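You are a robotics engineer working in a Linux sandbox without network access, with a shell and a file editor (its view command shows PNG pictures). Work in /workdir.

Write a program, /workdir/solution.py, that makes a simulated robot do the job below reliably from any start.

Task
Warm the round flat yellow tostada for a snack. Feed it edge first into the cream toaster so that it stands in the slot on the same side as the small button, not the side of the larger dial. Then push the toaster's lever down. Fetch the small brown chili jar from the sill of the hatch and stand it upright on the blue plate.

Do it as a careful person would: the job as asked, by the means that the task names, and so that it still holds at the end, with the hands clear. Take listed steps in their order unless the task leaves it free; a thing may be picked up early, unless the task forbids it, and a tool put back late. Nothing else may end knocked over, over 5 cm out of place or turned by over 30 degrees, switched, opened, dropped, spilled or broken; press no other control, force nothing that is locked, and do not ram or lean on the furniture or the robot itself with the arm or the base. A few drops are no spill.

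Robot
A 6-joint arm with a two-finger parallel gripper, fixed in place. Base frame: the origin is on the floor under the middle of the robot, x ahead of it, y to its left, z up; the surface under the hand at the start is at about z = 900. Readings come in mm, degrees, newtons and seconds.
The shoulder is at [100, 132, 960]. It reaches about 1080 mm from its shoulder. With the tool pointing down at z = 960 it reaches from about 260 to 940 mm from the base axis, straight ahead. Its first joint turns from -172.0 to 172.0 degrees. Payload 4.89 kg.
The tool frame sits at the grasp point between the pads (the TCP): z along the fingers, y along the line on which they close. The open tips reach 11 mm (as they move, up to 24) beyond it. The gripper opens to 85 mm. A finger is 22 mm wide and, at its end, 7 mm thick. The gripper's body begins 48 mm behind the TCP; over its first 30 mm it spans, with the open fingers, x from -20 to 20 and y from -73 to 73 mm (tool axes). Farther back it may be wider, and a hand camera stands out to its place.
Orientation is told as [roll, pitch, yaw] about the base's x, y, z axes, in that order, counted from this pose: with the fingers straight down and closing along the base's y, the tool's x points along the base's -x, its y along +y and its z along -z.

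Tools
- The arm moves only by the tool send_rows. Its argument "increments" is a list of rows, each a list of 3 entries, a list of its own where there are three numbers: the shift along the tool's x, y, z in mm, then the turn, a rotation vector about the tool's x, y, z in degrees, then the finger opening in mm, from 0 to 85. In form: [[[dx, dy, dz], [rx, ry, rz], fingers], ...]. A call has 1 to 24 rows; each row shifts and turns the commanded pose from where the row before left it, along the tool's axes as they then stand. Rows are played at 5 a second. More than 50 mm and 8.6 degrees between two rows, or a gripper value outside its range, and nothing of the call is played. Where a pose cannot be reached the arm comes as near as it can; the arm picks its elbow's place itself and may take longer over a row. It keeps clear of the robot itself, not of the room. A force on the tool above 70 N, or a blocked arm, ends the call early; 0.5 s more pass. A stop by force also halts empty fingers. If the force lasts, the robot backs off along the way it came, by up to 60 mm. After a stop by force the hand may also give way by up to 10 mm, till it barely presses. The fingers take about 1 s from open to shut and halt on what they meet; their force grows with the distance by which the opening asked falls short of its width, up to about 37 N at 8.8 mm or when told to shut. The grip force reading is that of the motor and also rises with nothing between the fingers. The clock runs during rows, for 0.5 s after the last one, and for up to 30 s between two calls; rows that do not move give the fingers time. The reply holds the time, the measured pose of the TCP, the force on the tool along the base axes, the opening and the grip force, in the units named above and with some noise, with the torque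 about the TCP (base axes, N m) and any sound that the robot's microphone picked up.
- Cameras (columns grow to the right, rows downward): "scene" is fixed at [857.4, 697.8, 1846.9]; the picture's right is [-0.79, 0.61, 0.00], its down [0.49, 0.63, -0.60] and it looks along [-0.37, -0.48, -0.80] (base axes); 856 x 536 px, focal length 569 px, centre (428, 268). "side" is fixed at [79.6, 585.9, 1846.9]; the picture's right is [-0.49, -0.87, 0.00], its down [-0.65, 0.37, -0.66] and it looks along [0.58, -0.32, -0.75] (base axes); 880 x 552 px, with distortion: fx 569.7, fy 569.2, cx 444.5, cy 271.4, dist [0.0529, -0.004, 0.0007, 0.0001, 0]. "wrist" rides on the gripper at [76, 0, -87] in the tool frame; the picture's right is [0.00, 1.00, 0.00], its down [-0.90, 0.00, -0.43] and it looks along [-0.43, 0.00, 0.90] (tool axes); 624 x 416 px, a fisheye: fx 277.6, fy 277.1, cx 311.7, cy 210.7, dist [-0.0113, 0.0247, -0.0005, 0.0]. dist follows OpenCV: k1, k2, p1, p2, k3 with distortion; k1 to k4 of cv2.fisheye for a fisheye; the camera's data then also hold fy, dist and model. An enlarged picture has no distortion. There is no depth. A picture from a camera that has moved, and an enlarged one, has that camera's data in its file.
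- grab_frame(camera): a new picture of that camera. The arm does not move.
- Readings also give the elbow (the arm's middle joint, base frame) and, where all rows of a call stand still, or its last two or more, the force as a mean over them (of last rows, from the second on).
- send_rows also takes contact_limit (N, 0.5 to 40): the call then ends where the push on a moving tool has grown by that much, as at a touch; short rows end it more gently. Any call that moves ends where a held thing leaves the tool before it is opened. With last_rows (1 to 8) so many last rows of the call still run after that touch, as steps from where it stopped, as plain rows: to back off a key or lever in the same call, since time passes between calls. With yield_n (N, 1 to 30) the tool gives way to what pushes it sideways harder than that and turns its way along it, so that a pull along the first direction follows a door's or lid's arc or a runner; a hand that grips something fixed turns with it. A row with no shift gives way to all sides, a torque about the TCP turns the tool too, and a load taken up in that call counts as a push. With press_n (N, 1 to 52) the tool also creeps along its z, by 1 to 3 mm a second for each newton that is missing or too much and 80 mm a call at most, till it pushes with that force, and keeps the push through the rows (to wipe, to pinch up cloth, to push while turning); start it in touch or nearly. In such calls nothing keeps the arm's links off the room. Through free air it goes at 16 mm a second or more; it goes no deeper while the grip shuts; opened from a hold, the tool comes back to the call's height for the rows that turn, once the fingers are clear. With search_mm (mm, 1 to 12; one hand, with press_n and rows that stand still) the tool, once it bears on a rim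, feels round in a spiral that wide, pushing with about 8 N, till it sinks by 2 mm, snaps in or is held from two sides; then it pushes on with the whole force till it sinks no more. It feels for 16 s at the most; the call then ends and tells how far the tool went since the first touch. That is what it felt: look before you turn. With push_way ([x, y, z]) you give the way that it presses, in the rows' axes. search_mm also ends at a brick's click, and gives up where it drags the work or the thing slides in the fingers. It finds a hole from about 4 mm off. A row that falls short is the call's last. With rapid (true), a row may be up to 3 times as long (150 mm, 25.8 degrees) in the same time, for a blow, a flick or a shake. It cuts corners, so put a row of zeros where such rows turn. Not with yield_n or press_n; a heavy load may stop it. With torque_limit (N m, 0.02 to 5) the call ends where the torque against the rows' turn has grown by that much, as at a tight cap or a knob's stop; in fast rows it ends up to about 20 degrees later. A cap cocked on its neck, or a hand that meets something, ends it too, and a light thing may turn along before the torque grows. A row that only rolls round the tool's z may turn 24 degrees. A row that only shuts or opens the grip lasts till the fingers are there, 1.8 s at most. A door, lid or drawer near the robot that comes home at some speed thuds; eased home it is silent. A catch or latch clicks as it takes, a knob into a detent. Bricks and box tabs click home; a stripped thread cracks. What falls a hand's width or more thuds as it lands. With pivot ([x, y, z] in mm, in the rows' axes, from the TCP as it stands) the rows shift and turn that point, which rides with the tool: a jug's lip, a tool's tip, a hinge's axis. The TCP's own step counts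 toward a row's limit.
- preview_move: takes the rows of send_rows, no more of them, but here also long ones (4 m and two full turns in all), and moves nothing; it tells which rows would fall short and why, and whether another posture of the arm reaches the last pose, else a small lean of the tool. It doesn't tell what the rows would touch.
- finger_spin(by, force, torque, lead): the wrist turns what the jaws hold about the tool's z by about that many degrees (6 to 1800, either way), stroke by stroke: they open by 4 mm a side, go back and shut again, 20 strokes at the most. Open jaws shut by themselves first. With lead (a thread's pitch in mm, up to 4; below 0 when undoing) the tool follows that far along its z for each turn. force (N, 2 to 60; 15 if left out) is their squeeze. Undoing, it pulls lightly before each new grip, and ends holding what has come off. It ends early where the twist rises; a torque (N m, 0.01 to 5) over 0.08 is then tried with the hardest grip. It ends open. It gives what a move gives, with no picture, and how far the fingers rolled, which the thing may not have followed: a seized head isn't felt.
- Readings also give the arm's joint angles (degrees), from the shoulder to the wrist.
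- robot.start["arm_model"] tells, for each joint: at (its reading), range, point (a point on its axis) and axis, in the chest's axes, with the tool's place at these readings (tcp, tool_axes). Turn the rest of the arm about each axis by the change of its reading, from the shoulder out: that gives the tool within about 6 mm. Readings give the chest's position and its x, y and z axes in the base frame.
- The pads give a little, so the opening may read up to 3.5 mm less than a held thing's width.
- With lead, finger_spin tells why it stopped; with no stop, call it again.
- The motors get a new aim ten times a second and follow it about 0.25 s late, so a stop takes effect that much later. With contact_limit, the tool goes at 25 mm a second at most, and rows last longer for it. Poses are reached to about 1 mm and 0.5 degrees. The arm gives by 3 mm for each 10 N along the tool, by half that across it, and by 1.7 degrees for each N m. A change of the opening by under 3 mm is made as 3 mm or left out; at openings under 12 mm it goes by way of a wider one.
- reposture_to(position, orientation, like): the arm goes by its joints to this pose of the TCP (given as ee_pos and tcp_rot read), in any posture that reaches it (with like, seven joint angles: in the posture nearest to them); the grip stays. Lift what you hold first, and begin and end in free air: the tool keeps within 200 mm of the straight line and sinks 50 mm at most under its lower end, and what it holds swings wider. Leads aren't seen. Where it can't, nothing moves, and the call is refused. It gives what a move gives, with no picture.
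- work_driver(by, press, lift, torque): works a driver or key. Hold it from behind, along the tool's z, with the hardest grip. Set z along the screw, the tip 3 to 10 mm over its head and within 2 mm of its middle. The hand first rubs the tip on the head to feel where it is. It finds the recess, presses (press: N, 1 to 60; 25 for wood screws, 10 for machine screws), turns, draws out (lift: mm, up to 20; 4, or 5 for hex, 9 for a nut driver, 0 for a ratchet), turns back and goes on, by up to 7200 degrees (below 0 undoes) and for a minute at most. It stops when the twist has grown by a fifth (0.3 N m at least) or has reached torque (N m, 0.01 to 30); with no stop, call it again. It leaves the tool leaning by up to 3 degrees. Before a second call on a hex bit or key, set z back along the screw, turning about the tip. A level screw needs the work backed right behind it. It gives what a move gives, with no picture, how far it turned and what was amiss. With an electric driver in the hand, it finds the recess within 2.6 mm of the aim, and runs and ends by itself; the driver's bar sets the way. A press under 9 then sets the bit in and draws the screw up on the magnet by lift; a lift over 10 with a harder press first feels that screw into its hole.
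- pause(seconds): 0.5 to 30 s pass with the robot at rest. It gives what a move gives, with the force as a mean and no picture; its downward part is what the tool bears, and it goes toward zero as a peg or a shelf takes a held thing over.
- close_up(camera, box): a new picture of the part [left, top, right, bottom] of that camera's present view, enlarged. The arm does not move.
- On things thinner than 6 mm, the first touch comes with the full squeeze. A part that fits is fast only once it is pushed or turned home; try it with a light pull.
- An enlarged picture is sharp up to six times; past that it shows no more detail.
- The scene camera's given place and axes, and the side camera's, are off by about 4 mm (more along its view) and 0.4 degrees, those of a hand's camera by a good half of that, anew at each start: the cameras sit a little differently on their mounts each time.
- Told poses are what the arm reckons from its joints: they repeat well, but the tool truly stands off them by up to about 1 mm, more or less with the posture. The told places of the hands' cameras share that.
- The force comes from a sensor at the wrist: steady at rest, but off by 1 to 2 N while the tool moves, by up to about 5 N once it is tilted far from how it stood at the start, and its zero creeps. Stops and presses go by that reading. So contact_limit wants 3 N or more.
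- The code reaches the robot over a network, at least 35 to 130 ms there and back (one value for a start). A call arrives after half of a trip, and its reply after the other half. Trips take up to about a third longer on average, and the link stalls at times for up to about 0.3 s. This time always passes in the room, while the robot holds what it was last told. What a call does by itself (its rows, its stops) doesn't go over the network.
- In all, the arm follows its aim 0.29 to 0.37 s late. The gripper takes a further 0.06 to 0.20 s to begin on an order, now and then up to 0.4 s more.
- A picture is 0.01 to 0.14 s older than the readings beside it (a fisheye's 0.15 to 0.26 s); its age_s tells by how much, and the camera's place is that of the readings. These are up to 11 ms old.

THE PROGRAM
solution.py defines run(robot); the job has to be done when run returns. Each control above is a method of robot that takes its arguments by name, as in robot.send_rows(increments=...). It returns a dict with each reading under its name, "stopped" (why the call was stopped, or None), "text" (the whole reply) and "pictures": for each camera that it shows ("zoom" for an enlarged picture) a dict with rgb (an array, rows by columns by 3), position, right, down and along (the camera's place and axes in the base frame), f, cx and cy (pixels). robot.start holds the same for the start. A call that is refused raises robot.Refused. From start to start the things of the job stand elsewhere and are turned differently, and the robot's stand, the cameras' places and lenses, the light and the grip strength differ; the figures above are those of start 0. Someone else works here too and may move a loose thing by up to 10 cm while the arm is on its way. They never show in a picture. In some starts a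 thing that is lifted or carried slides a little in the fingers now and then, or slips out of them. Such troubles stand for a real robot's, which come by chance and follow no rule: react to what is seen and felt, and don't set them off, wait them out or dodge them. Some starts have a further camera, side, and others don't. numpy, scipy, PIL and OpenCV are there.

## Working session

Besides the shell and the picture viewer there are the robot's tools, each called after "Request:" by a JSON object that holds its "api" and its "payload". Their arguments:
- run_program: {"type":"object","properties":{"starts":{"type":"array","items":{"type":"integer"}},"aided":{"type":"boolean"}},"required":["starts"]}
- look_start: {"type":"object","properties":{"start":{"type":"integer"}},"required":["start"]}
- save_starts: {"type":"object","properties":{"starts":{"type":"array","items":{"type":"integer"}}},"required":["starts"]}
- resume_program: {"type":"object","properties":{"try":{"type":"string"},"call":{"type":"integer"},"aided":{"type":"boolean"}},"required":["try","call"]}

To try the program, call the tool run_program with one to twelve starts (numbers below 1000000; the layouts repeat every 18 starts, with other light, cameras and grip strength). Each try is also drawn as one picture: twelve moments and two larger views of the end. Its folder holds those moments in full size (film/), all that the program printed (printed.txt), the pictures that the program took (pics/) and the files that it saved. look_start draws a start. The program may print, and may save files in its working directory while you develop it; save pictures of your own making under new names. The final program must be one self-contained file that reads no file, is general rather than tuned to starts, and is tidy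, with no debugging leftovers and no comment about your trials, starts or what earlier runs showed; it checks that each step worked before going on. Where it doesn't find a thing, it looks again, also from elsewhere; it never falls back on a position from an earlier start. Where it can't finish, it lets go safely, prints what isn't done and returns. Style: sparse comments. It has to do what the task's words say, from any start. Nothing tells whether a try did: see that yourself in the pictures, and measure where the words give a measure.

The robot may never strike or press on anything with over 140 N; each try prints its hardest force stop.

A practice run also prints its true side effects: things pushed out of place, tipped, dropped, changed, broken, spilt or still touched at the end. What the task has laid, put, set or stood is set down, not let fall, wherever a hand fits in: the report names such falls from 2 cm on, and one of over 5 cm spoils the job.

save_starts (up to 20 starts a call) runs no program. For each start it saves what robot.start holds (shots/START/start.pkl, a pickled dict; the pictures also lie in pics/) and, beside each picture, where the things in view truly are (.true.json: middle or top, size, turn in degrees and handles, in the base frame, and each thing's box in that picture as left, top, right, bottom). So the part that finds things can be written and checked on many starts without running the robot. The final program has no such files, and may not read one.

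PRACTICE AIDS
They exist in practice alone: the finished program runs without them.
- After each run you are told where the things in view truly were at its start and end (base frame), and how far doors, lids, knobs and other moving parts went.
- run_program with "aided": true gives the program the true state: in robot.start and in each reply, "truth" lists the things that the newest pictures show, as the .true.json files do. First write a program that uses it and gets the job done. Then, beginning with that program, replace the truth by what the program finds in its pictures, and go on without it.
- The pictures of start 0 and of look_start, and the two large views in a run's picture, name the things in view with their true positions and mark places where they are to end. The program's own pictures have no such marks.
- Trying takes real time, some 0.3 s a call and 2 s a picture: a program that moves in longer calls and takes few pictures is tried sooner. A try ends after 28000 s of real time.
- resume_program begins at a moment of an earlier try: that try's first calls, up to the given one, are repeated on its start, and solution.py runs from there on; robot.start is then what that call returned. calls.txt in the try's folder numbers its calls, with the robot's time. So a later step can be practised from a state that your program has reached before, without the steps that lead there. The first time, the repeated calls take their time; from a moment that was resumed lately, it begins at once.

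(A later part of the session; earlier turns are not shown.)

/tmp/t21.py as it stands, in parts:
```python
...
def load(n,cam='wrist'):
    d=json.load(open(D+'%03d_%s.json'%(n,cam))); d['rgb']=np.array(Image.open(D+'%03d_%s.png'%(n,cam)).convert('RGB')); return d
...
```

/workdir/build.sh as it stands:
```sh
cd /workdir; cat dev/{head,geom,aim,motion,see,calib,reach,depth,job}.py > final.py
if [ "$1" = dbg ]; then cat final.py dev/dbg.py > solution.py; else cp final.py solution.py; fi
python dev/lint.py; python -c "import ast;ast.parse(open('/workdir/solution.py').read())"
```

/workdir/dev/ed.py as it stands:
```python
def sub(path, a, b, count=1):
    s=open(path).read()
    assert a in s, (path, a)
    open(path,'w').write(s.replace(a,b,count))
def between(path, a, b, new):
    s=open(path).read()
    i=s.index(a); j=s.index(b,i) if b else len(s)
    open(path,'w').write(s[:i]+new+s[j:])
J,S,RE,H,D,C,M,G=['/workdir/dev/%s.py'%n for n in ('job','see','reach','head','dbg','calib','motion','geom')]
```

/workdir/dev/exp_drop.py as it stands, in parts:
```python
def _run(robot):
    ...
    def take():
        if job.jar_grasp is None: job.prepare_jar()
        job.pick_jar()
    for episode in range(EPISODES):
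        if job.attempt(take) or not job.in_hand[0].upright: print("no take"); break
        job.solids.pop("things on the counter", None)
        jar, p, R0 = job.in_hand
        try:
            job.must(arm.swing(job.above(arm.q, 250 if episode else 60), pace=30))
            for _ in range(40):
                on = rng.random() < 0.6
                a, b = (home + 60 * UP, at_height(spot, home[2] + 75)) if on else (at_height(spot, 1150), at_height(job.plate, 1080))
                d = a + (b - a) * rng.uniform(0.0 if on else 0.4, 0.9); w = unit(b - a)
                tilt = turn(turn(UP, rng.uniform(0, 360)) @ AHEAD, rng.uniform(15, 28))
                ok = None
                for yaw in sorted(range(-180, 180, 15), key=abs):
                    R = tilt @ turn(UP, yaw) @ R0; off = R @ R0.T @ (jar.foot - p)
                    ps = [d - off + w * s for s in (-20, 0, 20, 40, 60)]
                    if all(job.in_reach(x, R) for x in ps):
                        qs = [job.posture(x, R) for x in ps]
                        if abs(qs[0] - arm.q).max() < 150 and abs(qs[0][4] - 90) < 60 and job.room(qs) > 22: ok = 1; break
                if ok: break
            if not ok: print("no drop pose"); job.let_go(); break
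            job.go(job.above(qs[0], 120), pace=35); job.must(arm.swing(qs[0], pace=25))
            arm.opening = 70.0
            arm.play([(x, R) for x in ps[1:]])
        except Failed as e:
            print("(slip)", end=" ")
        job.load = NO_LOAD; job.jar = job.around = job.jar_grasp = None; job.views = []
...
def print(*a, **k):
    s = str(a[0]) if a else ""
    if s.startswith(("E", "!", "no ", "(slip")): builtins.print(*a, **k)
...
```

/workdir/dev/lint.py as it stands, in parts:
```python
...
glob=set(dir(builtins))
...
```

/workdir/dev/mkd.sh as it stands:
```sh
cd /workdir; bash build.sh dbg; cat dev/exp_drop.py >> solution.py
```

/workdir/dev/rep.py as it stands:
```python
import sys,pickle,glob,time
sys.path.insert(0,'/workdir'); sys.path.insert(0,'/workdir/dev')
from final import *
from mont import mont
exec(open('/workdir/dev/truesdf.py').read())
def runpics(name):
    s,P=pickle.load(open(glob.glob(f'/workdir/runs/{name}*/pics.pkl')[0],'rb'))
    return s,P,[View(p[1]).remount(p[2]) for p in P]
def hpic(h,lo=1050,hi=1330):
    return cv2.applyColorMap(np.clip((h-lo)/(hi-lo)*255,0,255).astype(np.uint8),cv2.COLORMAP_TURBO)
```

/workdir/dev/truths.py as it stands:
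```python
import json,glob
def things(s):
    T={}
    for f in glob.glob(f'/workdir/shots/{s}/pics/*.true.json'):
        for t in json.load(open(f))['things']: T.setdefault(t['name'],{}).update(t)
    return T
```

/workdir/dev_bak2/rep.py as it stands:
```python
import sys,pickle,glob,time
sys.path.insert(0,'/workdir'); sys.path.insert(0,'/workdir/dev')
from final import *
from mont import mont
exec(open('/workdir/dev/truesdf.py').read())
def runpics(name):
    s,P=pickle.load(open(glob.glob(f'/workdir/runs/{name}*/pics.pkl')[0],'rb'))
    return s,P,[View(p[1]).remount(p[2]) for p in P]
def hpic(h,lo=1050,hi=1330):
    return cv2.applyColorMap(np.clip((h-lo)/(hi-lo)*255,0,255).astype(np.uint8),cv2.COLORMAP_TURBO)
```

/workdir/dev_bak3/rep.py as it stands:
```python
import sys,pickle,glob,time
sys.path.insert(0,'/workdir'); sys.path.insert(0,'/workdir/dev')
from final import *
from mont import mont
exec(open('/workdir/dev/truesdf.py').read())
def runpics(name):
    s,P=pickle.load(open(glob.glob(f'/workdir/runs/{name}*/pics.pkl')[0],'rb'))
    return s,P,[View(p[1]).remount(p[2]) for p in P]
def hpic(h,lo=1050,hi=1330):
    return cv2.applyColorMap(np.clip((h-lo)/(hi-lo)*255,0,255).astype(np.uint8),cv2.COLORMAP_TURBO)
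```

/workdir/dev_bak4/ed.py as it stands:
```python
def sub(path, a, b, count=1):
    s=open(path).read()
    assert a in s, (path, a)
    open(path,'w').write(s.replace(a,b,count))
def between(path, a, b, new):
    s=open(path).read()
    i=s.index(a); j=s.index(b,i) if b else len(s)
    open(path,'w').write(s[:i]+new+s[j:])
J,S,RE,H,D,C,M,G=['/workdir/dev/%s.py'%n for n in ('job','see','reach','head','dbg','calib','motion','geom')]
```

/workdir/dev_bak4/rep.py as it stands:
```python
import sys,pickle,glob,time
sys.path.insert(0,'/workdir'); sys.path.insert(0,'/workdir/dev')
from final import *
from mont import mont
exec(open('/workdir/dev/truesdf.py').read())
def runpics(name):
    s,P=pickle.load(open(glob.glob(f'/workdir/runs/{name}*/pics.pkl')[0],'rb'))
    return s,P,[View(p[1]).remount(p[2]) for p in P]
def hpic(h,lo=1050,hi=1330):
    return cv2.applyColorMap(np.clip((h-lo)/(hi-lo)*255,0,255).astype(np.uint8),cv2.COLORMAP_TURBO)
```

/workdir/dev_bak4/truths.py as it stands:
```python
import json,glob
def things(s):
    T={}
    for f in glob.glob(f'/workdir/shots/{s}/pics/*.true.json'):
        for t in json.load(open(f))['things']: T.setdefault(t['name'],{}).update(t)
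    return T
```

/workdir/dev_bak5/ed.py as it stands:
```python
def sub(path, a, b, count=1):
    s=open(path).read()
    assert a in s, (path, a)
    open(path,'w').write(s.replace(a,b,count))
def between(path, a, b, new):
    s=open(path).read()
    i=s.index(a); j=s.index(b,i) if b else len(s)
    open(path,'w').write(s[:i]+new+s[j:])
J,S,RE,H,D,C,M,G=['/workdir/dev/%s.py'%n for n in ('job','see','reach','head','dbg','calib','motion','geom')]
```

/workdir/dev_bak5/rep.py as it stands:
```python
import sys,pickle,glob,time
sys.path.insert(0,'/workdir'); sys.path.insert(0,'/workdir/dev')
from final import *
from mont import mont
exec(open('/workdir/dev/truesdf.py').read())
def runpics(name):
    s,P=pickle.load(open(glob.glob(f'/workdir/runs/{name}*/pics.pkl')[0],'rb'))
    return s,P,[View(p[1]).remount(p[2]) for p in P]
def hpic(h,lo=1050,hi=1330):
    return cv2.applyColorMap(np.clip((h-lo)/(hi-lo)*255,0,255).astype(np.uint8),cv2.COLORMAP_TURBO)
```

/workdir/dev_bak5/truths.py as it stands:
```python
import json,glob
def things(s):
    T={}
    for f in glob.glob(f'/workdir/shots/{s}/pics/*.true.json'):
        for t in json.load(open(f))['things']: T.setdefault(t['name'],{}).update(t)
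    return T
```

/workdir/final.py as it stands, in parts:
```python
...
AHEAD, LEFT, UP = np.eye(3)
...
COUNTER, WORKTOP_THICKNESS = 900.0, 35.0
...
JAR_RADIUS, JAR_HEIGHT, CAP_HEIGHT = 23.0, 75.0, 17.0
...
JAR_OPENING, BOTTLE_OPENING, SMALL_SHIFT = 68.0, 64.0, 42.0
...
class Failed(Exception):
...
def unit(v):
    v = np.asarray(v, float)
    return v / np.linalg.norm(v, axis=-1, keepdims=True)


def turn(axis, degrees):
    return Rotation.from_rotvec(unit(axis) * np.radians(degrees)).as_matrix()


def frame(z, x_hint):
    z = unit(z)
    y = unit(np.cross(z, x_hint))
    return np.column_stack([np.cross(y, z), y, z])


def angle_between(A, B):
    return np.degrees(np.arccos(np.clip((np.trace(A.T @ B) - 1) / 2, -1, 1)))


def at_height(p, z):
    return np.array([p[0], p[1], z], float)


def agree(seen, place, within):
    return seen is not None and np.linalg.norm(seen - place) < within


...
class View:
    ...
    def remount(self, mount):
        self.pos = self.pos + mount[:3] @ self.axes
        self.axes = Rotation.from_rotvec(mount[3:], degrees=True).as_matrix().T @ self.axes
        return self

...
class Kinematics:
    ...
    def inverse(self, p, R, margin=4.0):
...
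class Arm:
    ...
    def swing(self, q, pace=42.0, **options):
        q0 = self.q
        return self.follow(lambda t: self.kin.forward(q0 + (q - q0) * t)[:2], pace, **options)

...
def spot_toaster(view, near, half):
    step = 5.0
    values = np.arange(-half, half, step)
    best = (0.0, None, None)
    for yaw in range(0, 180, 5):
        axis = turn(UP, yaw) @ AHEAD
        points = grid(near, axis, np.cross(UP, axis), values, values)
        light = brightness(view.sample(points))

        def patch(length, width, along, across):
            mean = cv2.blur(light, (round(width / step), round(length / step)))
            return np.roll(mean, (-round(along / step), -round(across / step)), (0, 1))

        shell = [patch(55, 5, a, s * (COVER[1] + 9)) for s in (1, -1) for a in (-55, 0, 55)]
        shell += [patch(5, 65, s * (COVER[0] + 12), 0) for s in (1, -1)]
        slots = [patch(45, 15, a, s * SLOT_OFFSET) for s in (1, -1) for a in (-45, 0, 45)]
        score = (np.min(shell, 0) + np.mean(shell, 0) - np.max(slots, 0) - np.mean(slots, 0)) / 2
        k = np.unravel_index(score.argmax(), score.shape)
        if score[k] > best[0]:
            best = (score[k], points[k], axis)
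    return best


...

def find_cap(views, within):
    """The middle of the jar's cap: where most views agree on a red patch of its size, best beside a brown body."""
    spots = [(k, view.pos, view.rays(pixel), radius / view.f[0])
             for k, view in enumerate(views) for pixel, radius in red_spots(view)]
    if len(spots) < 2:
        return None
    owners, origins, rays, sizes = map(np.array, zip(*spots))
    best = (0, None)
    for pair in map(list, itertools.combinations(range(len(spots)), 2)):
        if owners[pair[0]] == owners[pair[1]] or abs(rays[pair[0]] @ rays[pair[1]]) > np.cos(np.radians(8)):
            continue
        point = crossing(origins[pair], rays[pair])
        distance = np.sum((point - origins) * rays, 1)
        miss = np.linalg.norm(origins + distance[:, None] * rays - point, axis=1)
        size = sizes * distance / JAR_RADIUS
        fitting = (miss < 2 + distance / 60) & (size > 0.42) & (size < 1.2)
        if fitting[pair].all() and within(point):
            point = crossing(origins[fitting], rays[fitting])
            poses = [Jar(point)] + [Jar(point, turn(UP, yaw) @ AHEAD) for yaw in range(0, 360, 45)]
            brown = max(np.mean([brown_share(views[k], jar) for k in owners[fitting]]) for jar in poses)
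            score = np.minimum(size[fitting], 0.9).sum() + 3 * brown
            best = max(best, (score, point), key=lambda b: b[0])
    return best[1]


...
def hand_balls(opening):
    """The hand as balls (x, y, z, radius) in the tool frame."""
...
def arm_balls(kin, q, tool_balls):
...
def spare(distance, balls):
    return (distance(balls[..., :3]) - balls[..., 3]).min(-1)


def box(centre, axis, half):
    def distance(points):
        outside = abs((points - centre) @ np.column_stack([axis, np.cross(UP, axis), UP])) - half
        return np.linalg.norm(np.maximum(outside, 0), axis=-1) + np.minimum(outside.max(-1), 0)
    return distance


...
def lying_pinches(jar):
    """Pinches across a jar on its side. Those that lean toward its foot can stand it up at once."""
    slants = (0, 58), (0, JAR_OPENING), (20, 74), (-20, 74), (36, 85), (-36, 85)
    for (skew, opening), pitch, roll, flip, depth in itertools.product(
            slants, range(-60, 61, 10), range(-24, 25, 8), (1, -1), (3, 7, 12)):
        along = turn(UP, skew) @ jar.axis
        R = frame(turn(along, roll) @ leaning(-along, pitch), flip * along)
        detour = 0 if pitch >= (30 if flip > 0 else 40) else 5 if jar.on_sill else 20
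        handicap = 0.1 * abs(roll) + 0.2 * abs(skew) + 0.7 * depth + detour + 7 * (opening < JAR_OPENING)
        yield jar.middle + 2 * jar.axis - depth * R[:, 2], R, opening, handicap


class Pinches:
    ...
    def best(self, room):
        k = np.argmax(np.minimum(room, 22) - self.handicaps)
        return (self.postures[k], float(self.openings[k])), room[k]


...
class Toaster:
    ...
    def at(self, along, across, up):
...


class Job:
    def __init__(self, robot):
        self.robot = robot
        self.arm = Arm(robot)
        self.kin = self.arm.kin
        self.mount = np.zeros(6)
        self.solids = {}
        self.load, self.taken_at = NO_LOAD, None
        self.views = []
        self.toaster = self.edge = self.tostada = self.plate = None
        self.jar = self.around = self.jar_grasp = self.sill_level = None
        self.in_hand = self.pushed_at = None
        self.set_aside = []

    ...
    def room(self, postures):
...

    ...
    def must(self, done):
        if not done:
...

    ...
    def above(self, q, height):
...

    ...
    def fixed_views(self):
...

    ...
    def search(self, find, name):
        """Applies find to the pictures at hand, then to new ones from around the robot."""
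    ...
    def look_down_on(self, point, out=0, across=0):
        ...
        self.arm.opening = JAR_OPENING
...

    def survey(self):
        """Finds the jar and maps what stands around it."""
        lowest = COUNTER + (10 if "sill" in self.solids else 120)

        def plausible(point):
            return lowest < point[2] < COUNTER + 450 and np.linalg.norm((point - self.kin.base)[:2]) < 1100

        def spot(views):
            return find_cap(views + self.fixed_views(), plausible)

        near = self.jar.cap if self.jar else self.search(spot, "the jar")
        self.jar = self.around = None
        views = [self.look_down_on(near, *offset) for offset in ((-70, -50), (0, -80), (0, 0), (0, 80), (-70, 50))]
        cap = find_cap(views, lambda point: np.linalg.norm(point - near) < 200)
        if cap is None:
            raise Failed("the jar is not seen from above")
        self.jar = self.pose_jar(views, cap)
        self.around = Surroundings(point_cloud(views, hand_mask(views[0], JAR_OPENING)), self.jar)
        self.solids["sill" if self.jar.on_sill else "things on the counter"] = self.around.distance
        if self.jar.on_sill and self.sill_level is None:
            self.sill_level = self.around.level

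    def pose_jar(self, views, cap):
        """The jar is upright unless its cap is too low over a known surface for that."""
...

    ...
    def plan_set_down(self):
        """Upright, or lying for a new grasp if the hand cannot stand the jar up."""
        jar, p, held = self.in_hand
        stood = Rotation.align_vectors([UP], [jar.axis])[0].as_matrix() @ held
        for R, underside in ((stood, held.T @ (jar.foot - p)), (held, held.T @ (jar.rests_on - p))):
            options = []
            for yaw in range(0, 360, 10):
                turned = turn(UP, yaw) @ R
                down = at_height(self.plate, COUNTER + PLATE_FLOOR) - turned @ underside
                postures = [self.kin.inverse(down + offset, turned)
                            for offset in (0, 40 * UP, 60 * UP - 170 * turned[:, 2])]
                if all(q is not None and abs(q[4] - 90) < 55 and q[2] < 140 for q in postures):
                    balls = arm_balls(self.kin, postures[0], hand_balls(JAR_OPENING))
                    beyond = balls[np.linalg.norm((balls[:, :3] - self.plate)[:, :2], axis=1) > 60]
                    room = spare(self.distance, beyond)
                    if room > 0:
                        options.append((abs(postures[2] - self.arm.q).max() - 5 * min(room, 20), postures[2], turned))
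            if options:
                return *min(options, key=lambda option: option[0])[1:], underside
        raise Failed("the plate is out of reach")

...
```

Request:
{"api": "run_program", "payload": {"starts": [0,1,3,5,6,8,10,14], "aided": true}}

```text
start 0: the program ran to its end; ended at 591 s after 277 calls; force stops 0; side effects: chili jar o1 was dropped, not set down; picture: runs/039_start0/film.png
truly, at the start (base frame, mm): dry tostada middle [665.0, -40.0, 902.0], turned 41.0 degrees; toaster lever middle [849.0, 29.0, 1026.0], slid to -0.0 (shut 0.0, open 76.0); chili jar middle [547.0, 640.0, 1107.0], turned -81.0 degrees; lunch plate middle [572.0, 182.0, 912.0], turned 149.0 degrees
truly, at the end (base frame, mm): dry tostada middle [665.0, -40.0, 902.0], turned 41.0 degrees; toaster lever middle [849.0, 29.0, 1026.0], slid to -0.0 (shut 0.0, open 76.0); chili jar middle [570.0, 182.0, 942.0], turned 160.0 degrees; lunch plate middle [572.0, 182.0, 912.0], turned 149.0 degrees; plastic cup middle [873.0, 357.0, 1140.0], turned 135.0 degrees; toaster middle [871.0, 51.0, 995.0], turned -45.0 degrees; toaster browning dial middle [793.0, -70.0, 938.0], turned to 100.0 degrees (shut 0.0, open 250.0)
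truly, parts that move: toaster lever slides from 0 (shut) to 76 (open) mm: -0 at the start, -0 to -0 on the way, -0 at the end; toaster browning dial turns from 0 (shut) to 250 (open) degrees: 100 at the start, 100 to 100 on the way, 100 at the end; toaster cancel button slides from 0 (shut) to 2 (open) mm: -0 at the start, -0 to -0 on the way, -0 at the end; top baking drawer slides from 0 (shut) to 400 (open) mm: 0 at the start, 0 to 0 on the way, 0 at the end
E0 (186.7 404.5 921)/92 -> ok 74s@87 [-6. -5. 30.]
E1 (200.1 326 923)/89 -> ok 68s@214 [ 1.  4. 30.]
E2 (379.7 621.5 1093)/89 -> ok 134s@333 [ 0. -2. 30.]
E3 (173.2 359.9 937)/0 -> ok 69s@522 [-2.  0. 30.]

start 1: the program ran to its end; ended at 784 s after 341 calls; force stops 0; side effects: chili jar o1 was dropped, not set down; chili jar was let fall 20 cm into its place; picture: runs/039_start1/film.png
truly, at the start (base frame, mm): dry tostada middle [450.0, -71.0, 902.0], turned -134.0 degrees; left toaster slot top [851.0, 0.0, 1020.0], turned 45.0 degrees; toaster lever middle [849.0, -42.0, 1026.0], slid to -0.0 (shut 0.0, open 76.0); chili jar middle [677.0, 636.0, 1107.0], turned -28.0 degrees; lunch plate middle [622.0, 103.0, 912.0], turned 54.0 degrees
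truly, at the end (base frame, mm): dry tostada middle [450.0, -71.0, 902.0], turned -134.0 degrees; left toaster slot top [851.0, 0.0, 1020.0], turned 45.0 degrees; toaster lever middle [849.0, -42.0, 1026.0], slid to -0.0 (shut 0.0, open 76.0); chili jar middle [614.0, 109.0, 942.0], turned -91.0 degrees; lunch plate middle [613.0, 108.0, 912.0], turned 55.0 degrees; vinegar bottle middle [541.0, 584.0, 1145.0], turned -48.0 degrees; yellow tin middle [700.0, 530.0, 1090.0], turned 135.0 degrees; plastic cup middle [873.0, 286.0, 1140.0], turned 135.0 degrees
truly, parts that move: toaster lever slides from 0 (shut) to 76 (open) mm: -0 at the start, -0 to -0 on the way, -0 at the end; toaster cancel button slides from 0 (shut) to 2 (open) mm: -0 at the start, -0 to -0 on the way, -0 at the end; toaster browning dial turns from 0 (shut) to 250 (open) degrees: 100 at the start, 100 to 100 on the way, 100 at the end; top baking drawer slides from 0 (shut) to 400 (open) mm: 0 at the start, 0 to 0 on the way, 0 at the end
E0 (49.5 268.7 928)/89 -> ok 77s@127 [-3.  3. 30.]
!pick_jar@313 the hand meets something beside the jar; E1 (31.8 300.5 928)/89 -> ok 123s@260 [-11.  14.  30.]
!pick_jar@536 the fingers did not close on it; !pick_jar@587 the fingers did not close on it; E2 (188.8 311.8 934)/65 -> ok 218s@440 [ 2.  1. 30.]
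E3 (47.4 309 928)/89 -> ok 72s@711 [ 1.  1. 30.]

start 3: the program ran to its end; ended at 541 s after 253 calls; force stops 0; side effects: chili jar o1 tipped; chili jar o1 on the floor; chili jar o1 was dropped, not set down; picture: runs/039_start3/film.png
truly, at the start (base frame, mm): dry tostada middle [682.0, -276.0, 902.0], turned -127.0 degrees; toaster lever middle [849.0, 29.0, 1026.0], slid to -0.0 (shut 0.0, open 76.0); chili jar middle [560.0, 802.0, 1107.0], turned 32.0 degrees; lunch plate middle [617.0, 201.0, 912.0], turned -51.0 degrees
truly, at the end (base frame, mm): dry tostada middle [682.0, -276.0, 902.0], turned -127.0 degrees; toaster lever middle [849.0, 29.0, 1026.0], slid to -0.0 (shut 0.0, open 76.0); lunch plate middle [616.0, 200.0, 912.0], turned -51.0 degrees; art brush middle [977.0, 274.0, 1208.0], turned 134.0 degrees; art brush middle [992.0, 217.0, 1208.0], turned 135.0 degrees; art brush middle [1026.0, 299.0, 1208.0], turned 137.0 degrees; art brush middle [1045.0, 217.0, 1208.0], turned 136.0 degrees; art brush middle [1063.0, 263.0, 1208.0], turned 133.0 degrees; plastic cup middle [873.0, 357.0, 1140.0], turned 135.0 degrees; brush pot middle [1018.0, 255.0, 1130.0], turned 135.0 degrees; small steel pot middle [969.0, 346.0, 1103.0], turned 135.0 degrees; toaster middle [871.0, 51.0, 995.0], turned -45.0 degrees
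truly, parts that move: toaster lever slides from 0 (shut) to 76 (open) mm: -0 at the start, -0 to -0 on the way, -0 at the end; toaster browning dial turns from 0 (shut) to 250 (open) degrees: 100 at the start, 100 to 100 on the way, 100 at the end; toaster cancel button slides from 0 (shut) to 2 (open) mm: -0 at the start, -0 to -0 on the way, -0 at the end
(slip) E0 (473.1 587.6 1093)/89 -> ok 142s@88 [-5. -3. 30.]
!survey@365 no surface is seen under the jar; !survey@377 a viewpoint is out of reach; !survey@447 the jar is not seen from above; !pick_jar@537 a viewpoint is out of reach; E1 (191.6 498.5 23)/89 -> a viewpoint is out of reach 256s@285 [ -68.  233. -889.]

start 5: the program ran to its end; ended at 264 s after 136 calls; force stops 0; side effects: chili jar o1 tipped; picture: runs/039_start5/film.png
truly, at the start (base frame, mm): dry tostada middle [678.0, -193.0, 902.0], turned -172.0 degrees; toaster lever middle [849.0, 29.0, 1026.0], slid to -0.0 (shut 0.0, open 76.0); chili jar middle [676.0, 730.0, 1107.0], turned -131.0 degrees; lunch plate middle [605.0, 205.0, 912.0], turned -8.0 degrees
truly, at the end (base frame, mm): dry tostada middle [678.0, -193.0, 902.0], turned -172.0 degrees; toaster lever middle [849.0, 29.0, 1026.0], slid to -0.0 (shut 0.0, open 76.0); lunch plate middle [605.0, 205.0, 912.0], turned -8.0 degrees; black wooden block middle [486.0, 787.0, 1197.0], turned 135.0 degrees
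truly, parts that move: toaster lever slides from 0 (shut) to 76 (open) mm: -0 at the start, -0 to -0 on the way, -0 at the end; toaster browning dial turns from 0 (shut) to 250 (open) degrees: 100 at the start, 100 to 100 on the way, 100 at the end; toaster cancel button slides from 0 (shut) to 2 (open) mm: -0 at the start, -0 to -0 on the way, -0 at the end
(slip) !survey@187 the jar is not seen; !survey@262 the jar is not seen; E0 (685.2 733.3 880)/87 -> the jar is not seen 151s@114 [126. 743. -32.]

start 6: the program ran to its end; ended at 362 s after 180 calls; force stops 0; side effects: chili jar o1 tipped; chili jar o1 on the floor; chili jar o1 was dropped, not set down; chili jar was let fall 56 cm into its place; picture: runs/039_start6/film.png
truly, at the start (base frame, mm): dry tostada middle [715.0, -185.0, 902.0], turned 56.0 degrees; toaster lever middle [849.0, -42.0, 1026.0], slid to -0.0 (shut 0.0, open 76.0); chili jar middle [674.0, 636.0, 1107.0], turned -2.0 degrees; lunch plate middle [559.0, 59.0, 912.0], turned -124.0 degrees
truly, at the end (base frame, mm): dry tostada middle [715.0, -185.0, 902.0], turned 56.0 degrees; toaster lever middle [849.0, -42.0, 1026.0], slid to -0.0 (shut 0.0, open 76.0); chili jar middle [497.0, 369.0, 23.0], turned -138.0 degrees; lunch plate middle [558.0, 59.0, 912.0], turned -124.0 degrees; black wooden block middle [497.0, 705.0, 1197.0], turned 135.0 degrees
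truly, parts that move: toaster lever slides from 0 (shut) to 76 (open) mm: -0 at the start, -0 to -0 on the way, -0 at the end; toaster browning dial turns from 0 (shut) to 250 (open) degrees: 100 at the start, 100 to 100 on the way, 100 at the end; toaster cancel button slides from 0 (shut) to 2 (open) mm: -0 at the start, -0 to -0 on the way, -0 at the end; top school drawer slides from 0 (shut) to 400 (open) mm: 0 at the start, 0 to 0 on the way, 0 at the end; top baking drawer slides from 0 (shut) to 400 (open) mm: 0 at the start, 0 to 0 on the way, 0 at the end
E0 (-46.7 309.7 928)/89 -> ok 70s@94 [ 1.  1. 30.]
!survey@284 the jar is not seen; !survey@360 the jar is not seen; E1 (160.5 539.5 23)/89 -> the jar is not seen 150s@213 [ -61.  310. -889.]

start 8: the program ran to its end; ended at 195 s after 95 calls; force stops 0; side effects: chili jar o1 tipped; picture: runs/039_start8/film.png
truly, at the start (base frame, mm): dry tostada middle [750.0, -151.0, 902.0], turned 75.0 degrees; toaster lever middle [849.0, 29.0, 1026.0], slid to -0.0 (shut 0.0, open 76.0); chili jar middle [654.0, 508.0, 1107.0], turned 42.0 degrees; lunch plate middle [520.0, 163.0, 912.0], turned 125.0 degrees
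truly, at the end (base frame, mm): dry tostada middle [750.0, -151.0, 902.0], turned 75.0 degrees; toaster lever middle [849.0, 29.0, 1026.0], slid to -0.0 (shut 0.0, open 76.0); chili jar middle [768.0, 421.0, 1092.0], turned -66.0 degrees; lunch plate middle [520.0, 163.0, 912.0], turned 125.0 degrees; plastic cup middle [873.0, 357.0, 1140.0], turned 135.0 degrees; art brush middle [977.0, 274.0, 1208.0], turned 134.0 degrees; yellow tin middle [700.0, 602.0, 1090.0], turned 136.0 degrees; vinegar bottle middle [578.0, 653.0, 1145.0], turned -45.0 degrees; art brush middle [992.0, 217.0, 1208.0], turned 135.0 degrees; art brush middle [1026.0, 299.0, 1208.0], turned 137.0 degrees; small steel pot middle [969.0, 346.0, 1103.0], turned 135.0 degrees; art brush middle [1045.0, 217.0, 1208.0], turned 136.0 degrees; art brush middle [1063.0, 263.0, 1208.0], turned 133.0 degrees; brush pot middle [1018.0, 255.0, 1130.0], turned 135.0 degrees
truly, parts that move: toaster lever slides from 0 (shut) to 76 (open) mm: -0 at the start, -0 to -0 on the way, -0 at the end; toaster browning dial turns from 0 (shut) to 250 (open) degrees: 100 at the start, 100 to 100 on the way, 100 at the end; toaster cancel button slides from 0 (shut) to 2 (open) mm: -0 at the start, -0 to -0 on the way, -0 at the end; top school drawer slides from 0 (shut) to 400 (open) mm: 0 at the start, 0 to 0 on the way, 0 at the end
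!place_jar@172 the plate is out of reach; !place_jar@175 the plate is out of reach; !place_jar@176 the plate is out of reach; !place_jar@178 the plate is out of reach; !place_jar@179 the plate is out of reach; !place_jar@180 the plate is out of reach; E0 (341.5 334.5 1093)/89 -> the plate is out of reach 111s@84 [248. 258. 180.]

start 10: the program ran to its end; ended at 301 s after 150 calls; force stops 0; side effects: chili jar o1 tipped; chili jar o1 on the floor; chili jar o1 was dropped, not set down; picture: runs/039_start10/film.png
truly, at the start (base frame, mm): dry tostada middle [746.0, -169.0, 902.0], turned -74.0 degrees; toaster lever middle [849.0, 29.0, 1026.0], slid to -0.0 (shut 0.0, open 76.0); chili jar middle [622.0, 752.0, 1107.0], turned -73.0 degrees; lunch plate middle [466.0, 125.0, 912.0], turned -45.0 degrees
truly, at the end (base frame, mm): dry tostada middle [746.0, -169.0, 902.0], turned -74.0 degrees; toaster lever middle [849.0, 29.0, 1026.0], slid to -0.0 (shut 0.0, open 76.0); chili jar middle [85.0, 611.0, 23.0], turned 132.0 degrees; lunch plate middle [466.0, 125.0, 912.0], turned -45.0 degrees; art brush middle [977.0, 274.0, 1208.0], turned 134.0 degrees; art brush middle [992.0, 217.0, 1208.0], turned 135.0 degrees; plastic cup middle [873.0, 357.0, 1140.0], turned 135.0 degrees; art brush middle [1026.0, 299.0, 1208.0], turned 137.0 degrees; art brush middle [1045.0, 217.0, 1208.0], turned 136.0 degrees; art brush middle [1063.0, 263.0, 1208.0], turned 133.0 degrees
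truly, parts that move: toaster lever slides from 0 (shut) to 76 (open) mm: -0 at the start, -0 to -0 on the way, -0 at the end; toaster browning dial turns from 0 (shut) to 250 (open) degrees: 100 at the start, 100 to 100 on the way, 100 at the end; toaster cancel button slides from 0 (shut) to 2 (open) mm: -0 at the start, -0 to -0 on the way, -0 at the end; top baking drawer slides from 0 (shut) to 400 (open) mm: 0 at the start, 0 to 0 on the way, 0 at the end
E0 (466 662.6 1107)/0 -> ok 85s@86 [ 0. -5. 30.]
!move_bottle@284 it is out of reach; E1 (-9.9 951.8 23)/89 -> a viewpoint is out of reach 77s@223 [-381.  486. -889.]

start 14: the program ran to its end; ended at 552 s after 251 calls; force stops 0; side effects: chili jar o1 was dropped, not set down; chili jar was let fall 17 cm into its place; picture: runs/039_start14/film.png
truly, at the start (base frame, mm): dry tostada middle [566.0, -243.0, 902.0], turned 61.0 degrees; toaster lever middle [849.0, -42.0, 1026.0], slid to -0.0 (shut 0.0, open 76.0); chili jar middle [487.0, 599.0, 1107.0], turned -45.0 degrees; lunch plate middle [612.0, 105.0, 912.0], turned -107.0 degrees; toaster browning dial middle [793.0, -140.0, 938.0], turned to 100.0 degrees (shut 0.0, open 250.0); toaster middle [871.0, -20.0, 995.0], turned -45.0 degrees
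truly, at the end (base frame, mm): dry tostada middle [566.0, -243.0, 902.0], turned 61.0 degrees; toaster lever middle [849.0, -42.0, 1026.0], slid to -0.0 (shut 0.0, open 76.0); chili jar middle [609.0, 101.0, 942.0], turned 133.0 degrees; lunch plate middle [614.0, 103.0, 912.0], turned -107.0 degrees; toaster cancel button middle [753.0, -95.0, 938.0], slid to -0.0 (shut 0.0, open 2.0); toaster middle [871.0, -20.0, 995.0], turned -45.0 degrees; toaster browning dial middle [793.0, -140.0, 938.0], turned to 100.0 degrees (shut 0.0, open 250.0); plastic cup middle [873.0, 286.0, 1140.0], turned 135.0 degrees
truly, parts that move: toaster lever slides from 0 (shut) to 76 (open) mm: -0 at the start, -0 to -0 on the way, -0 at the end; toaster browning dial turns from 0 (shut) to 250 (open) degrees: 100 at the start, 100 to 100 on the way, 100 at the end; toaster cancel button slides from 0 (shut) to 2 (open) mm: -0 at the start, -0 to -0 on the way, -0 at the end; top baking drawer slides from 0 (shut) to 400 (open) mm: 0 at the start, 0 to 0 on the way, 0 at the end
E0 (9.9 270.1 928)/89 -> ok 75s@91 [-6.  4. 30.]
E1 (237.6 335.2 937)/0 -> ok 70s@220 [-3. -1. 30.]
E2 (46 309 928)/89 -> ok 78s@344 [-3.  2. 30.]
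E3 (23.3 259.5 927)/89 -> ok 74s@477 [-5. -2. 30.]
```

```bash
cd /workdir && awk '/EPISODE 0/{f=1} f' runs/039_start8/log.txt | sed 's/F=\[[^]]*\]//; s/| \[[^]]*\]\/[0-9A-Za-z]*//' | cut -c1-125 | awk '/make_room/{g=1} g' | head -14; cat > /tmp/t23.py <<'E'
exec(open('/workdir/dev/rep.py').read())
s,P,Vs=runpics('039_start8')
k=max(i for i,p in enumerate(P) if p[0] and p[0][-1]=='pick_jar'); R=P[k][4]; print(P[k][3],R.round(2),P[k][5]['chili jar'])
E
python /tmp/t23.py; for r in 3 10; do grep -E "^(survey|make_room|move_bottle|!|EPI)" runs/039_start$r/log.txt | tail -8 | cut -c1-100; done
```

```text
make_room@112 room 22
  ['pick_jar'] t=127.3 p=[ 734.4  408.7 1249.3]  gap=69.9/0   [ 770.  423. 1093.]/89 [ 578.  653. 1145.]/0
  ['pick_jar'] t=129.2 p=[ 763.2  420.4 1145.1]  gap=69.9/0   [ 770.  423. 1093.]/89 [ 578.  653. 1145.]/0
  ['pick_jar'] t=131.5 p=[ 734.2  409.9 1250.3]  gap=69.9/0   [ 770.  423. 1093.]/89 [ 578.  653. 1145.]/0
  ['survey'] t=136.8 p=[ 640.4  304.5 1359.2]  gap=69.9/0   [ 770.  423. 1093.]/89 [ 578.  653. 1145.]/0
  ['survey'] t=138.6 p=[ 717.   313.8 1359.9]  gap=69.9/0   [ 770.  423. 1093.]/89 [ 578.  653. 1145.]/0
  ['survey'] t=140.5 p=[ 674.9  382.5 1360. ]  gap=69.9/0   [ 770.  423. 1093.]/89 [ 578.  653. 1145.]/0
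  ['survey'] t=142.4 p=[ 634.9  451.2 1360. ]  gap=69.9/0   [ 770.  423. 1093.]/89 [ 578.  653. 1145.]/0
  ['survey'] t=144.2 p=[ 590.5  390.1 1359.1]  gap=69.9/0   [ 770.  423. 1093.]/89 [ 578.  653. 1145.]/0
survey@144 (2.6 -1.1 1.2) lying [0.91 0.41 0.  ]
make_room@144 room 22
  ['pick_jar'] t=159.7 p=[ 734.1  409.3 1250.1]  gap=69.9/0   [ 770.  423. 1093.]/89 [ 578.  653. 1145.]/0
  ['pick_jar'] t=161.6 p=[ 763.   419.9 1145.3]  gap=69.9/0   [ 770.  423. 1093.]/89 [ 578.  653. 1145.]/0
  ['pick_jar'] t=165.4 p=[ 771.9  424.3 1096. ]  gap=69.9/0   [ 770.  423. 1093.]/89 [ 578.  653. 1145.]/0
[ 763.   419.9 1145.3] [[-0.54 -0.41  0.74]
 [-0.25  0.91  0.32]
 [-0.8  -0.01 -0.6 ]] {'name': 'chili jar', 'centre': [770.0, 423.0, 1093.0], 'size': [46.0, 46.0, 75.0], 'yaw': -66.0, 'tilt': 89, 'foot_top_z': [1060.0, 1125.0]}
make_room@244 room 47
EPISODE 1
!survey@365 no surface is seen under the jar
!survey@377 a viewpoint is out of reach
!survey@447 the jar is not seen from above
survey@517 (179.8 -406.7 1189.5)
make_room@517 room 10
!pick_jar@537 a viewpoint is out of reach
survey@126 (-1.1 -0.1 0.5)
make_room@126 room 33
survey@183 (0.1 -1.1 -0.1)
make_room@183 room 24
EPISODE 1
survey@284 (394.7 -869.2 1166.2)
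!move_bottle@284 it is out of reach
!make_room@284 it is out of reach
```

```bash
cd /workdir && cat > /tmp/t24.py <<'E'
exec(open('/workdir/dev/rep.py').read())
from truths import things
U=np.array([1,1,0])/2**.5
s,P,Vs=runpics('039_start8')
kin=Kinematics(s); T=things(8); h=at_height(T['toaster lever']['handles'][0],1063)
t=Toaster(h+148.5*U+27*UP,U)
sol=[box(t.at(-10,0,-95),U,(150,85,95)),box(at_height(h+725*U,0),U,(1000,2000,924)),box(at_height(h+392*U,0),U,(112,2000,1070))]
held=P[max(i for i,p in enumerate(P) if p[0] and p[0][-1]=='pick_jar')][4]
und=held.T@np.array([-2,-1,-26.]); plate=np.array([520,163,924.])
for yaw in range(0,360,20):
    R=turn(UP,yaw)@held; down=at_height(plate,905)-R@und
    qs=[kin.inverse(down+o,R) for o in (0,40*UP,60*UP-170*R[:,2])]
    if qs[0] is None: print(yaw,'none'); continue
    b=arm_balls(kin,qs[0],hand_balls(68.)); b=b[np.linalg.norm((b[:,:3]-plate)[:,:2],axis=1)>60]
    print(yaw,[None if q is None else (int(q[2]),int(q[4]-90)) for q in qs],[int(spare(f,b)) for f in sol])
E
python /tmp/t24.py
```

```text
0 [(151, -26), (149, -26), (147, -48)] [192, -20, 288]
20 [(149, -45), (147, -45), (136, -53)] [177, -20, 310]
40 [(141, -53), (138, -53), (123, -49)] [161, -20, 291]
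60 [(128, -50), (125, -50), (107, -42)] [145, -20, 269]
80 [(114, -43), (111, -43), (89, -35)] [91, -20, 250]
100 [(102, -33), (99, -33), (69, -27)] [17, -20, 236]
120 [(91, -22), (88, -22), (50, -18)] [-14, -20, 219]
140 none
160 none
180 [(77, 11), (74, 11), None] [71, -20, 57]
200 [(81, 22), (78, 22), (18, 19)] [120, -20, 43]
220 [(88, 34), (86, 34), (41, 28)] [174, -20, 54]
240 [(99, 44), (97, 44), (62, 38)] [200, -20, 89]
260 [(112, 51), (110, 51), (83, 46)] [220, -20, 146]
280 [(125, 52), (123, 52), (104, 52)] [242, -20, 216]
300 [(135, 43), (133, 43), (124, 51)] [254, -20, 235]
320 [(142, 25), (141, 25), (140, 37)] [233, -20, 248]
340 [(149, 0), (147, 0), (150, 0)] [211, -20, 267]
```

```bash
cd /workdir && cat > /tmp/e5.py <<'E'
exec(open('/workdir/dev/ed.py').read())
sub(RE,'''        detour = 0 if pitch >= (30 if flip > 0 else 40) else 5 if jar.on_sill else 20
        handicap = 0.1 * abs(roll) + 0.2 * abs(skew) + 0.7 * depth + detour + 7 * (opening < JAR_OPENING)
''','''        at_once = pitch >= (30 if flip > 0 else 40)
        detour = 0 if at_once else (5 if jar.on_sill else 20) + 0.05 * abs(pitch)
        handicap = 0.1 * abs(roll) + 0.2 * abs(skew) + 0.7 * depth + detour + 7 * (opening < JAR_OPENING)
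''')
sub(J,'''        for R, underside in ((stood, held.T @ (jar.foot - p)), (held, held.T @ (jar.rests_on - p))):
            options = []
''','''        steeper = turn(np.cross(UP, held[:, 2]) + 1e-6, 25) @ held
        for R, drop in ((stood, JAR_HEIGHT / 2), (held, JAR_RADIUS), (steeper, JAR_HEIGHT / 2)):
            underside, options = held.T @ (jar.middle - p) - drop * R.T @ UP, []
''')
E
python /tmp/e5.py; bash build.sh dbg; python - <<'E'
import sys; sys.path.insert(0,'/workdir')
from final import *
z=unit([0.74,0.32,-0.6]); print(turn(np.cross(UP,z)+1e-6,25)@z)
E
cat > /tmp/t25.py <<'E'
exec(open('/workdir/dev/rep.py').read())
import final,inspect,os
src=inspect.getsource(final.find_cap).replace("best = max(best, (score, point),","best = max(best, (score, point, len(set(owners[fitting])), np.median(size[fitting]), brown),").replace("return best[1]","return best")
exec(src)
def one(d):
    try: s,P=pickle.load(open(d+'/pics.pkl','rb'))
    except Exception: return []
    out=[]; k=0
    while k+5<=len(P):
        g=P[k:k+5]
        if all(len(p)>5 and p[0] and p[0][-1]=='survey' for p in g) and np.ptp([p[3][2] for p in g])<8 and np.linalg.norm(g[2][3]-(g[1][3]+g[3][3])/2)<25 and 130<np.linalg.norm(g[1][3]-g[3][3])<190:
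            vs=[View(p[1]).remount(p[2]) for p in g]; c=vs[2].pos; z=c[2]-380
            b=find_cap(vs,lambda p:abs(p[2]-z)<200 and np.linalg.norm((p-c)[:2])<400)
            t=g[2][5].get('chili jar'); err=np.linalg.norm(b[1]-t['centre']) if t and b and b[1] is not None else -1
            out.append((d.split('/')[-1],)+((round(b[0],2),b[2],round(b[3],2),round(b[4],2),int(b[1][2]),int(err)) if b and b[1] is not None else (0,0,0,0,0,-1))); k+=5
        else: k+=1
    return out
from multiprocessing import Pool
ds=[d for r in ('021','025','030','032','033','037','038','039') for d in glob.glob('/workdir/runs/%s_*'%r)]
with Pool(4) as p: R=sum(p.map(one,ds),[])
R.sort(key=lambda r:r[1]); print(len(R))
for r in R[:16]: print(*r)
E
nproc; python /tmp/t25.py
```

```text
[ 0.43575218  0.18843434 -0.88012075]
2
126
039_start3 0 0 0 0 0 -1
039_start3 1.37 2 0.52 0.11 1241 1297
039_start10 1.43 2 0.53 0.12 1218 1529
021_start74 3.83 4 0.64 0.4 1104 -1
021_start74 3.83 4 0.64 0.39 1104 -1
021_start74 3.84 4 0.65 0.4 1104 -1
021_start74 3.89 4 0.63 0.42 1103 -1
021_start74 3.95 4 0.64 0.43 1103 -1
039_start1 4.26 5 0.79 0.05 929 28
039_start1 4.26 5 0.79 0.06 931 29
039_start14 4.27 5 0.75 0.14 931 30
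039_start14 4.43 5 0.86 0.04 926 25
039_start14 4.44 5 0.79 0.17 931 30
039_start1 4.44 5 0.84 0.07 927 27
039_start10 4.5 5 1.04 0.0 970 28
039_start3 4.51 5 1.06 0.0 967 25
```

```bash
cd /workdir && cat > /tmp/e6.py <<'E'
exec(open('/workdir/dev/ed.py').read())
sub(S,"def find_cap(views, within):","def find_cap(views, within, least=0.0):")
sub(S,"    best = (0, None)\n    for pair in","    best = (least, None)\n    for pair in")
between(J,'''        lowest = COUNTER + (10 if "sill"''',"        self.jar = self.pose_jar(views, cap)",'''        lowest = COUNTER + (10 if "sill" in self.solids else 120)
        ruled_out, self.ruled_out = self.ruled_out, None

        def plausible(point):
            in_range = lowest < point[2] < COUNTER + 450 and np.linalg.norm((point - self.kin.base)[:2]) < 1100
            return in_range and not agree(ruled_out, point, 150)

        def spot(views):
            return find_cap(views + self.fixed_views(), plausible)

        near = self.jar.cap if self.jar else self.search(spot, "the jar")
        self.jar, self.around, self.ruled_out = None, None, near
        views = [self.look_down_on(near, *offset) for offset in ((-70, -50), (0, -80), (0, 0), (0, 80), (-70, 50))]
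        cap = find_cap(views, lambda point: agree(point, near, 200), least=2.5)
        if cap is None:
            raise Failed("the jar is not seen from above")
        self.ruled_out = None
''')
sub(J,"self.jar = self.around = self.jar_grasp = self.sill_level = None","self.jar = self.around = self.jar_grasp = self.sill_level = self.ruled_out = None")
sub(J,"        steeper = turn(np.cross(UP, held[:, 2]) + 1e-6, 25) @ held\n","        steeper = frame(held[:, 2] - 0.7 * UP, held[:, 0])\n")
sub('/workdir/dev/exp_drop.py',"job.must(arm.swing(job.above(arm.q, 250 if episode else 60), pace=30))","episode and job.must(arm.swing(job.above(arm.q, 250), pace=30))")
sub('/workdir/dev/exp_drop.py',"on = rng.random() < 0.6","on = rng.random() < 0.8")
sub('/workdir/dev/exp_drop.py',"(home + 60 * UP, at_height(spot, home[2] + 75))","(home + 35 * UP, at_height(spot, home[2] + 35))")
sub('/workdir/dev/exp_drop.py',"rng.uniform(15, 28)","rng.uniform(28, 42)")
sub('/workdir/dev/exp_drop.py',"(at_height(spot, 1150), at_height(job.plate, 1080))","(at_height(spot, 1000), at_height(job.plate, 990))")
sub('/workdir/dev/exp_drop.py',"job.room(qs) > 22","job.room(qs) > 10")
sub('/workdir/dev/exp_drop.py',"(-20, 0, 20, 40, 60)","(-10, 0, 10, 20, 30)")
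E
python /tmp/e6.py; bash dev/mkd.sh; python - <<'E'
import sys; sys.path.insert(0,'/workdir')
from final import *
H=np.array([[-0.54,-0.41,0.74],[-0.25,0.91,0.32],[-0.8,-0.01,-0.6]]); H=Rotation.from_matrix(H).as_matrix(); print(angle_between(H,frame(H[:,2]-0.7*UP,H[:,0])))
E
```

```text
21.609282832929566
```

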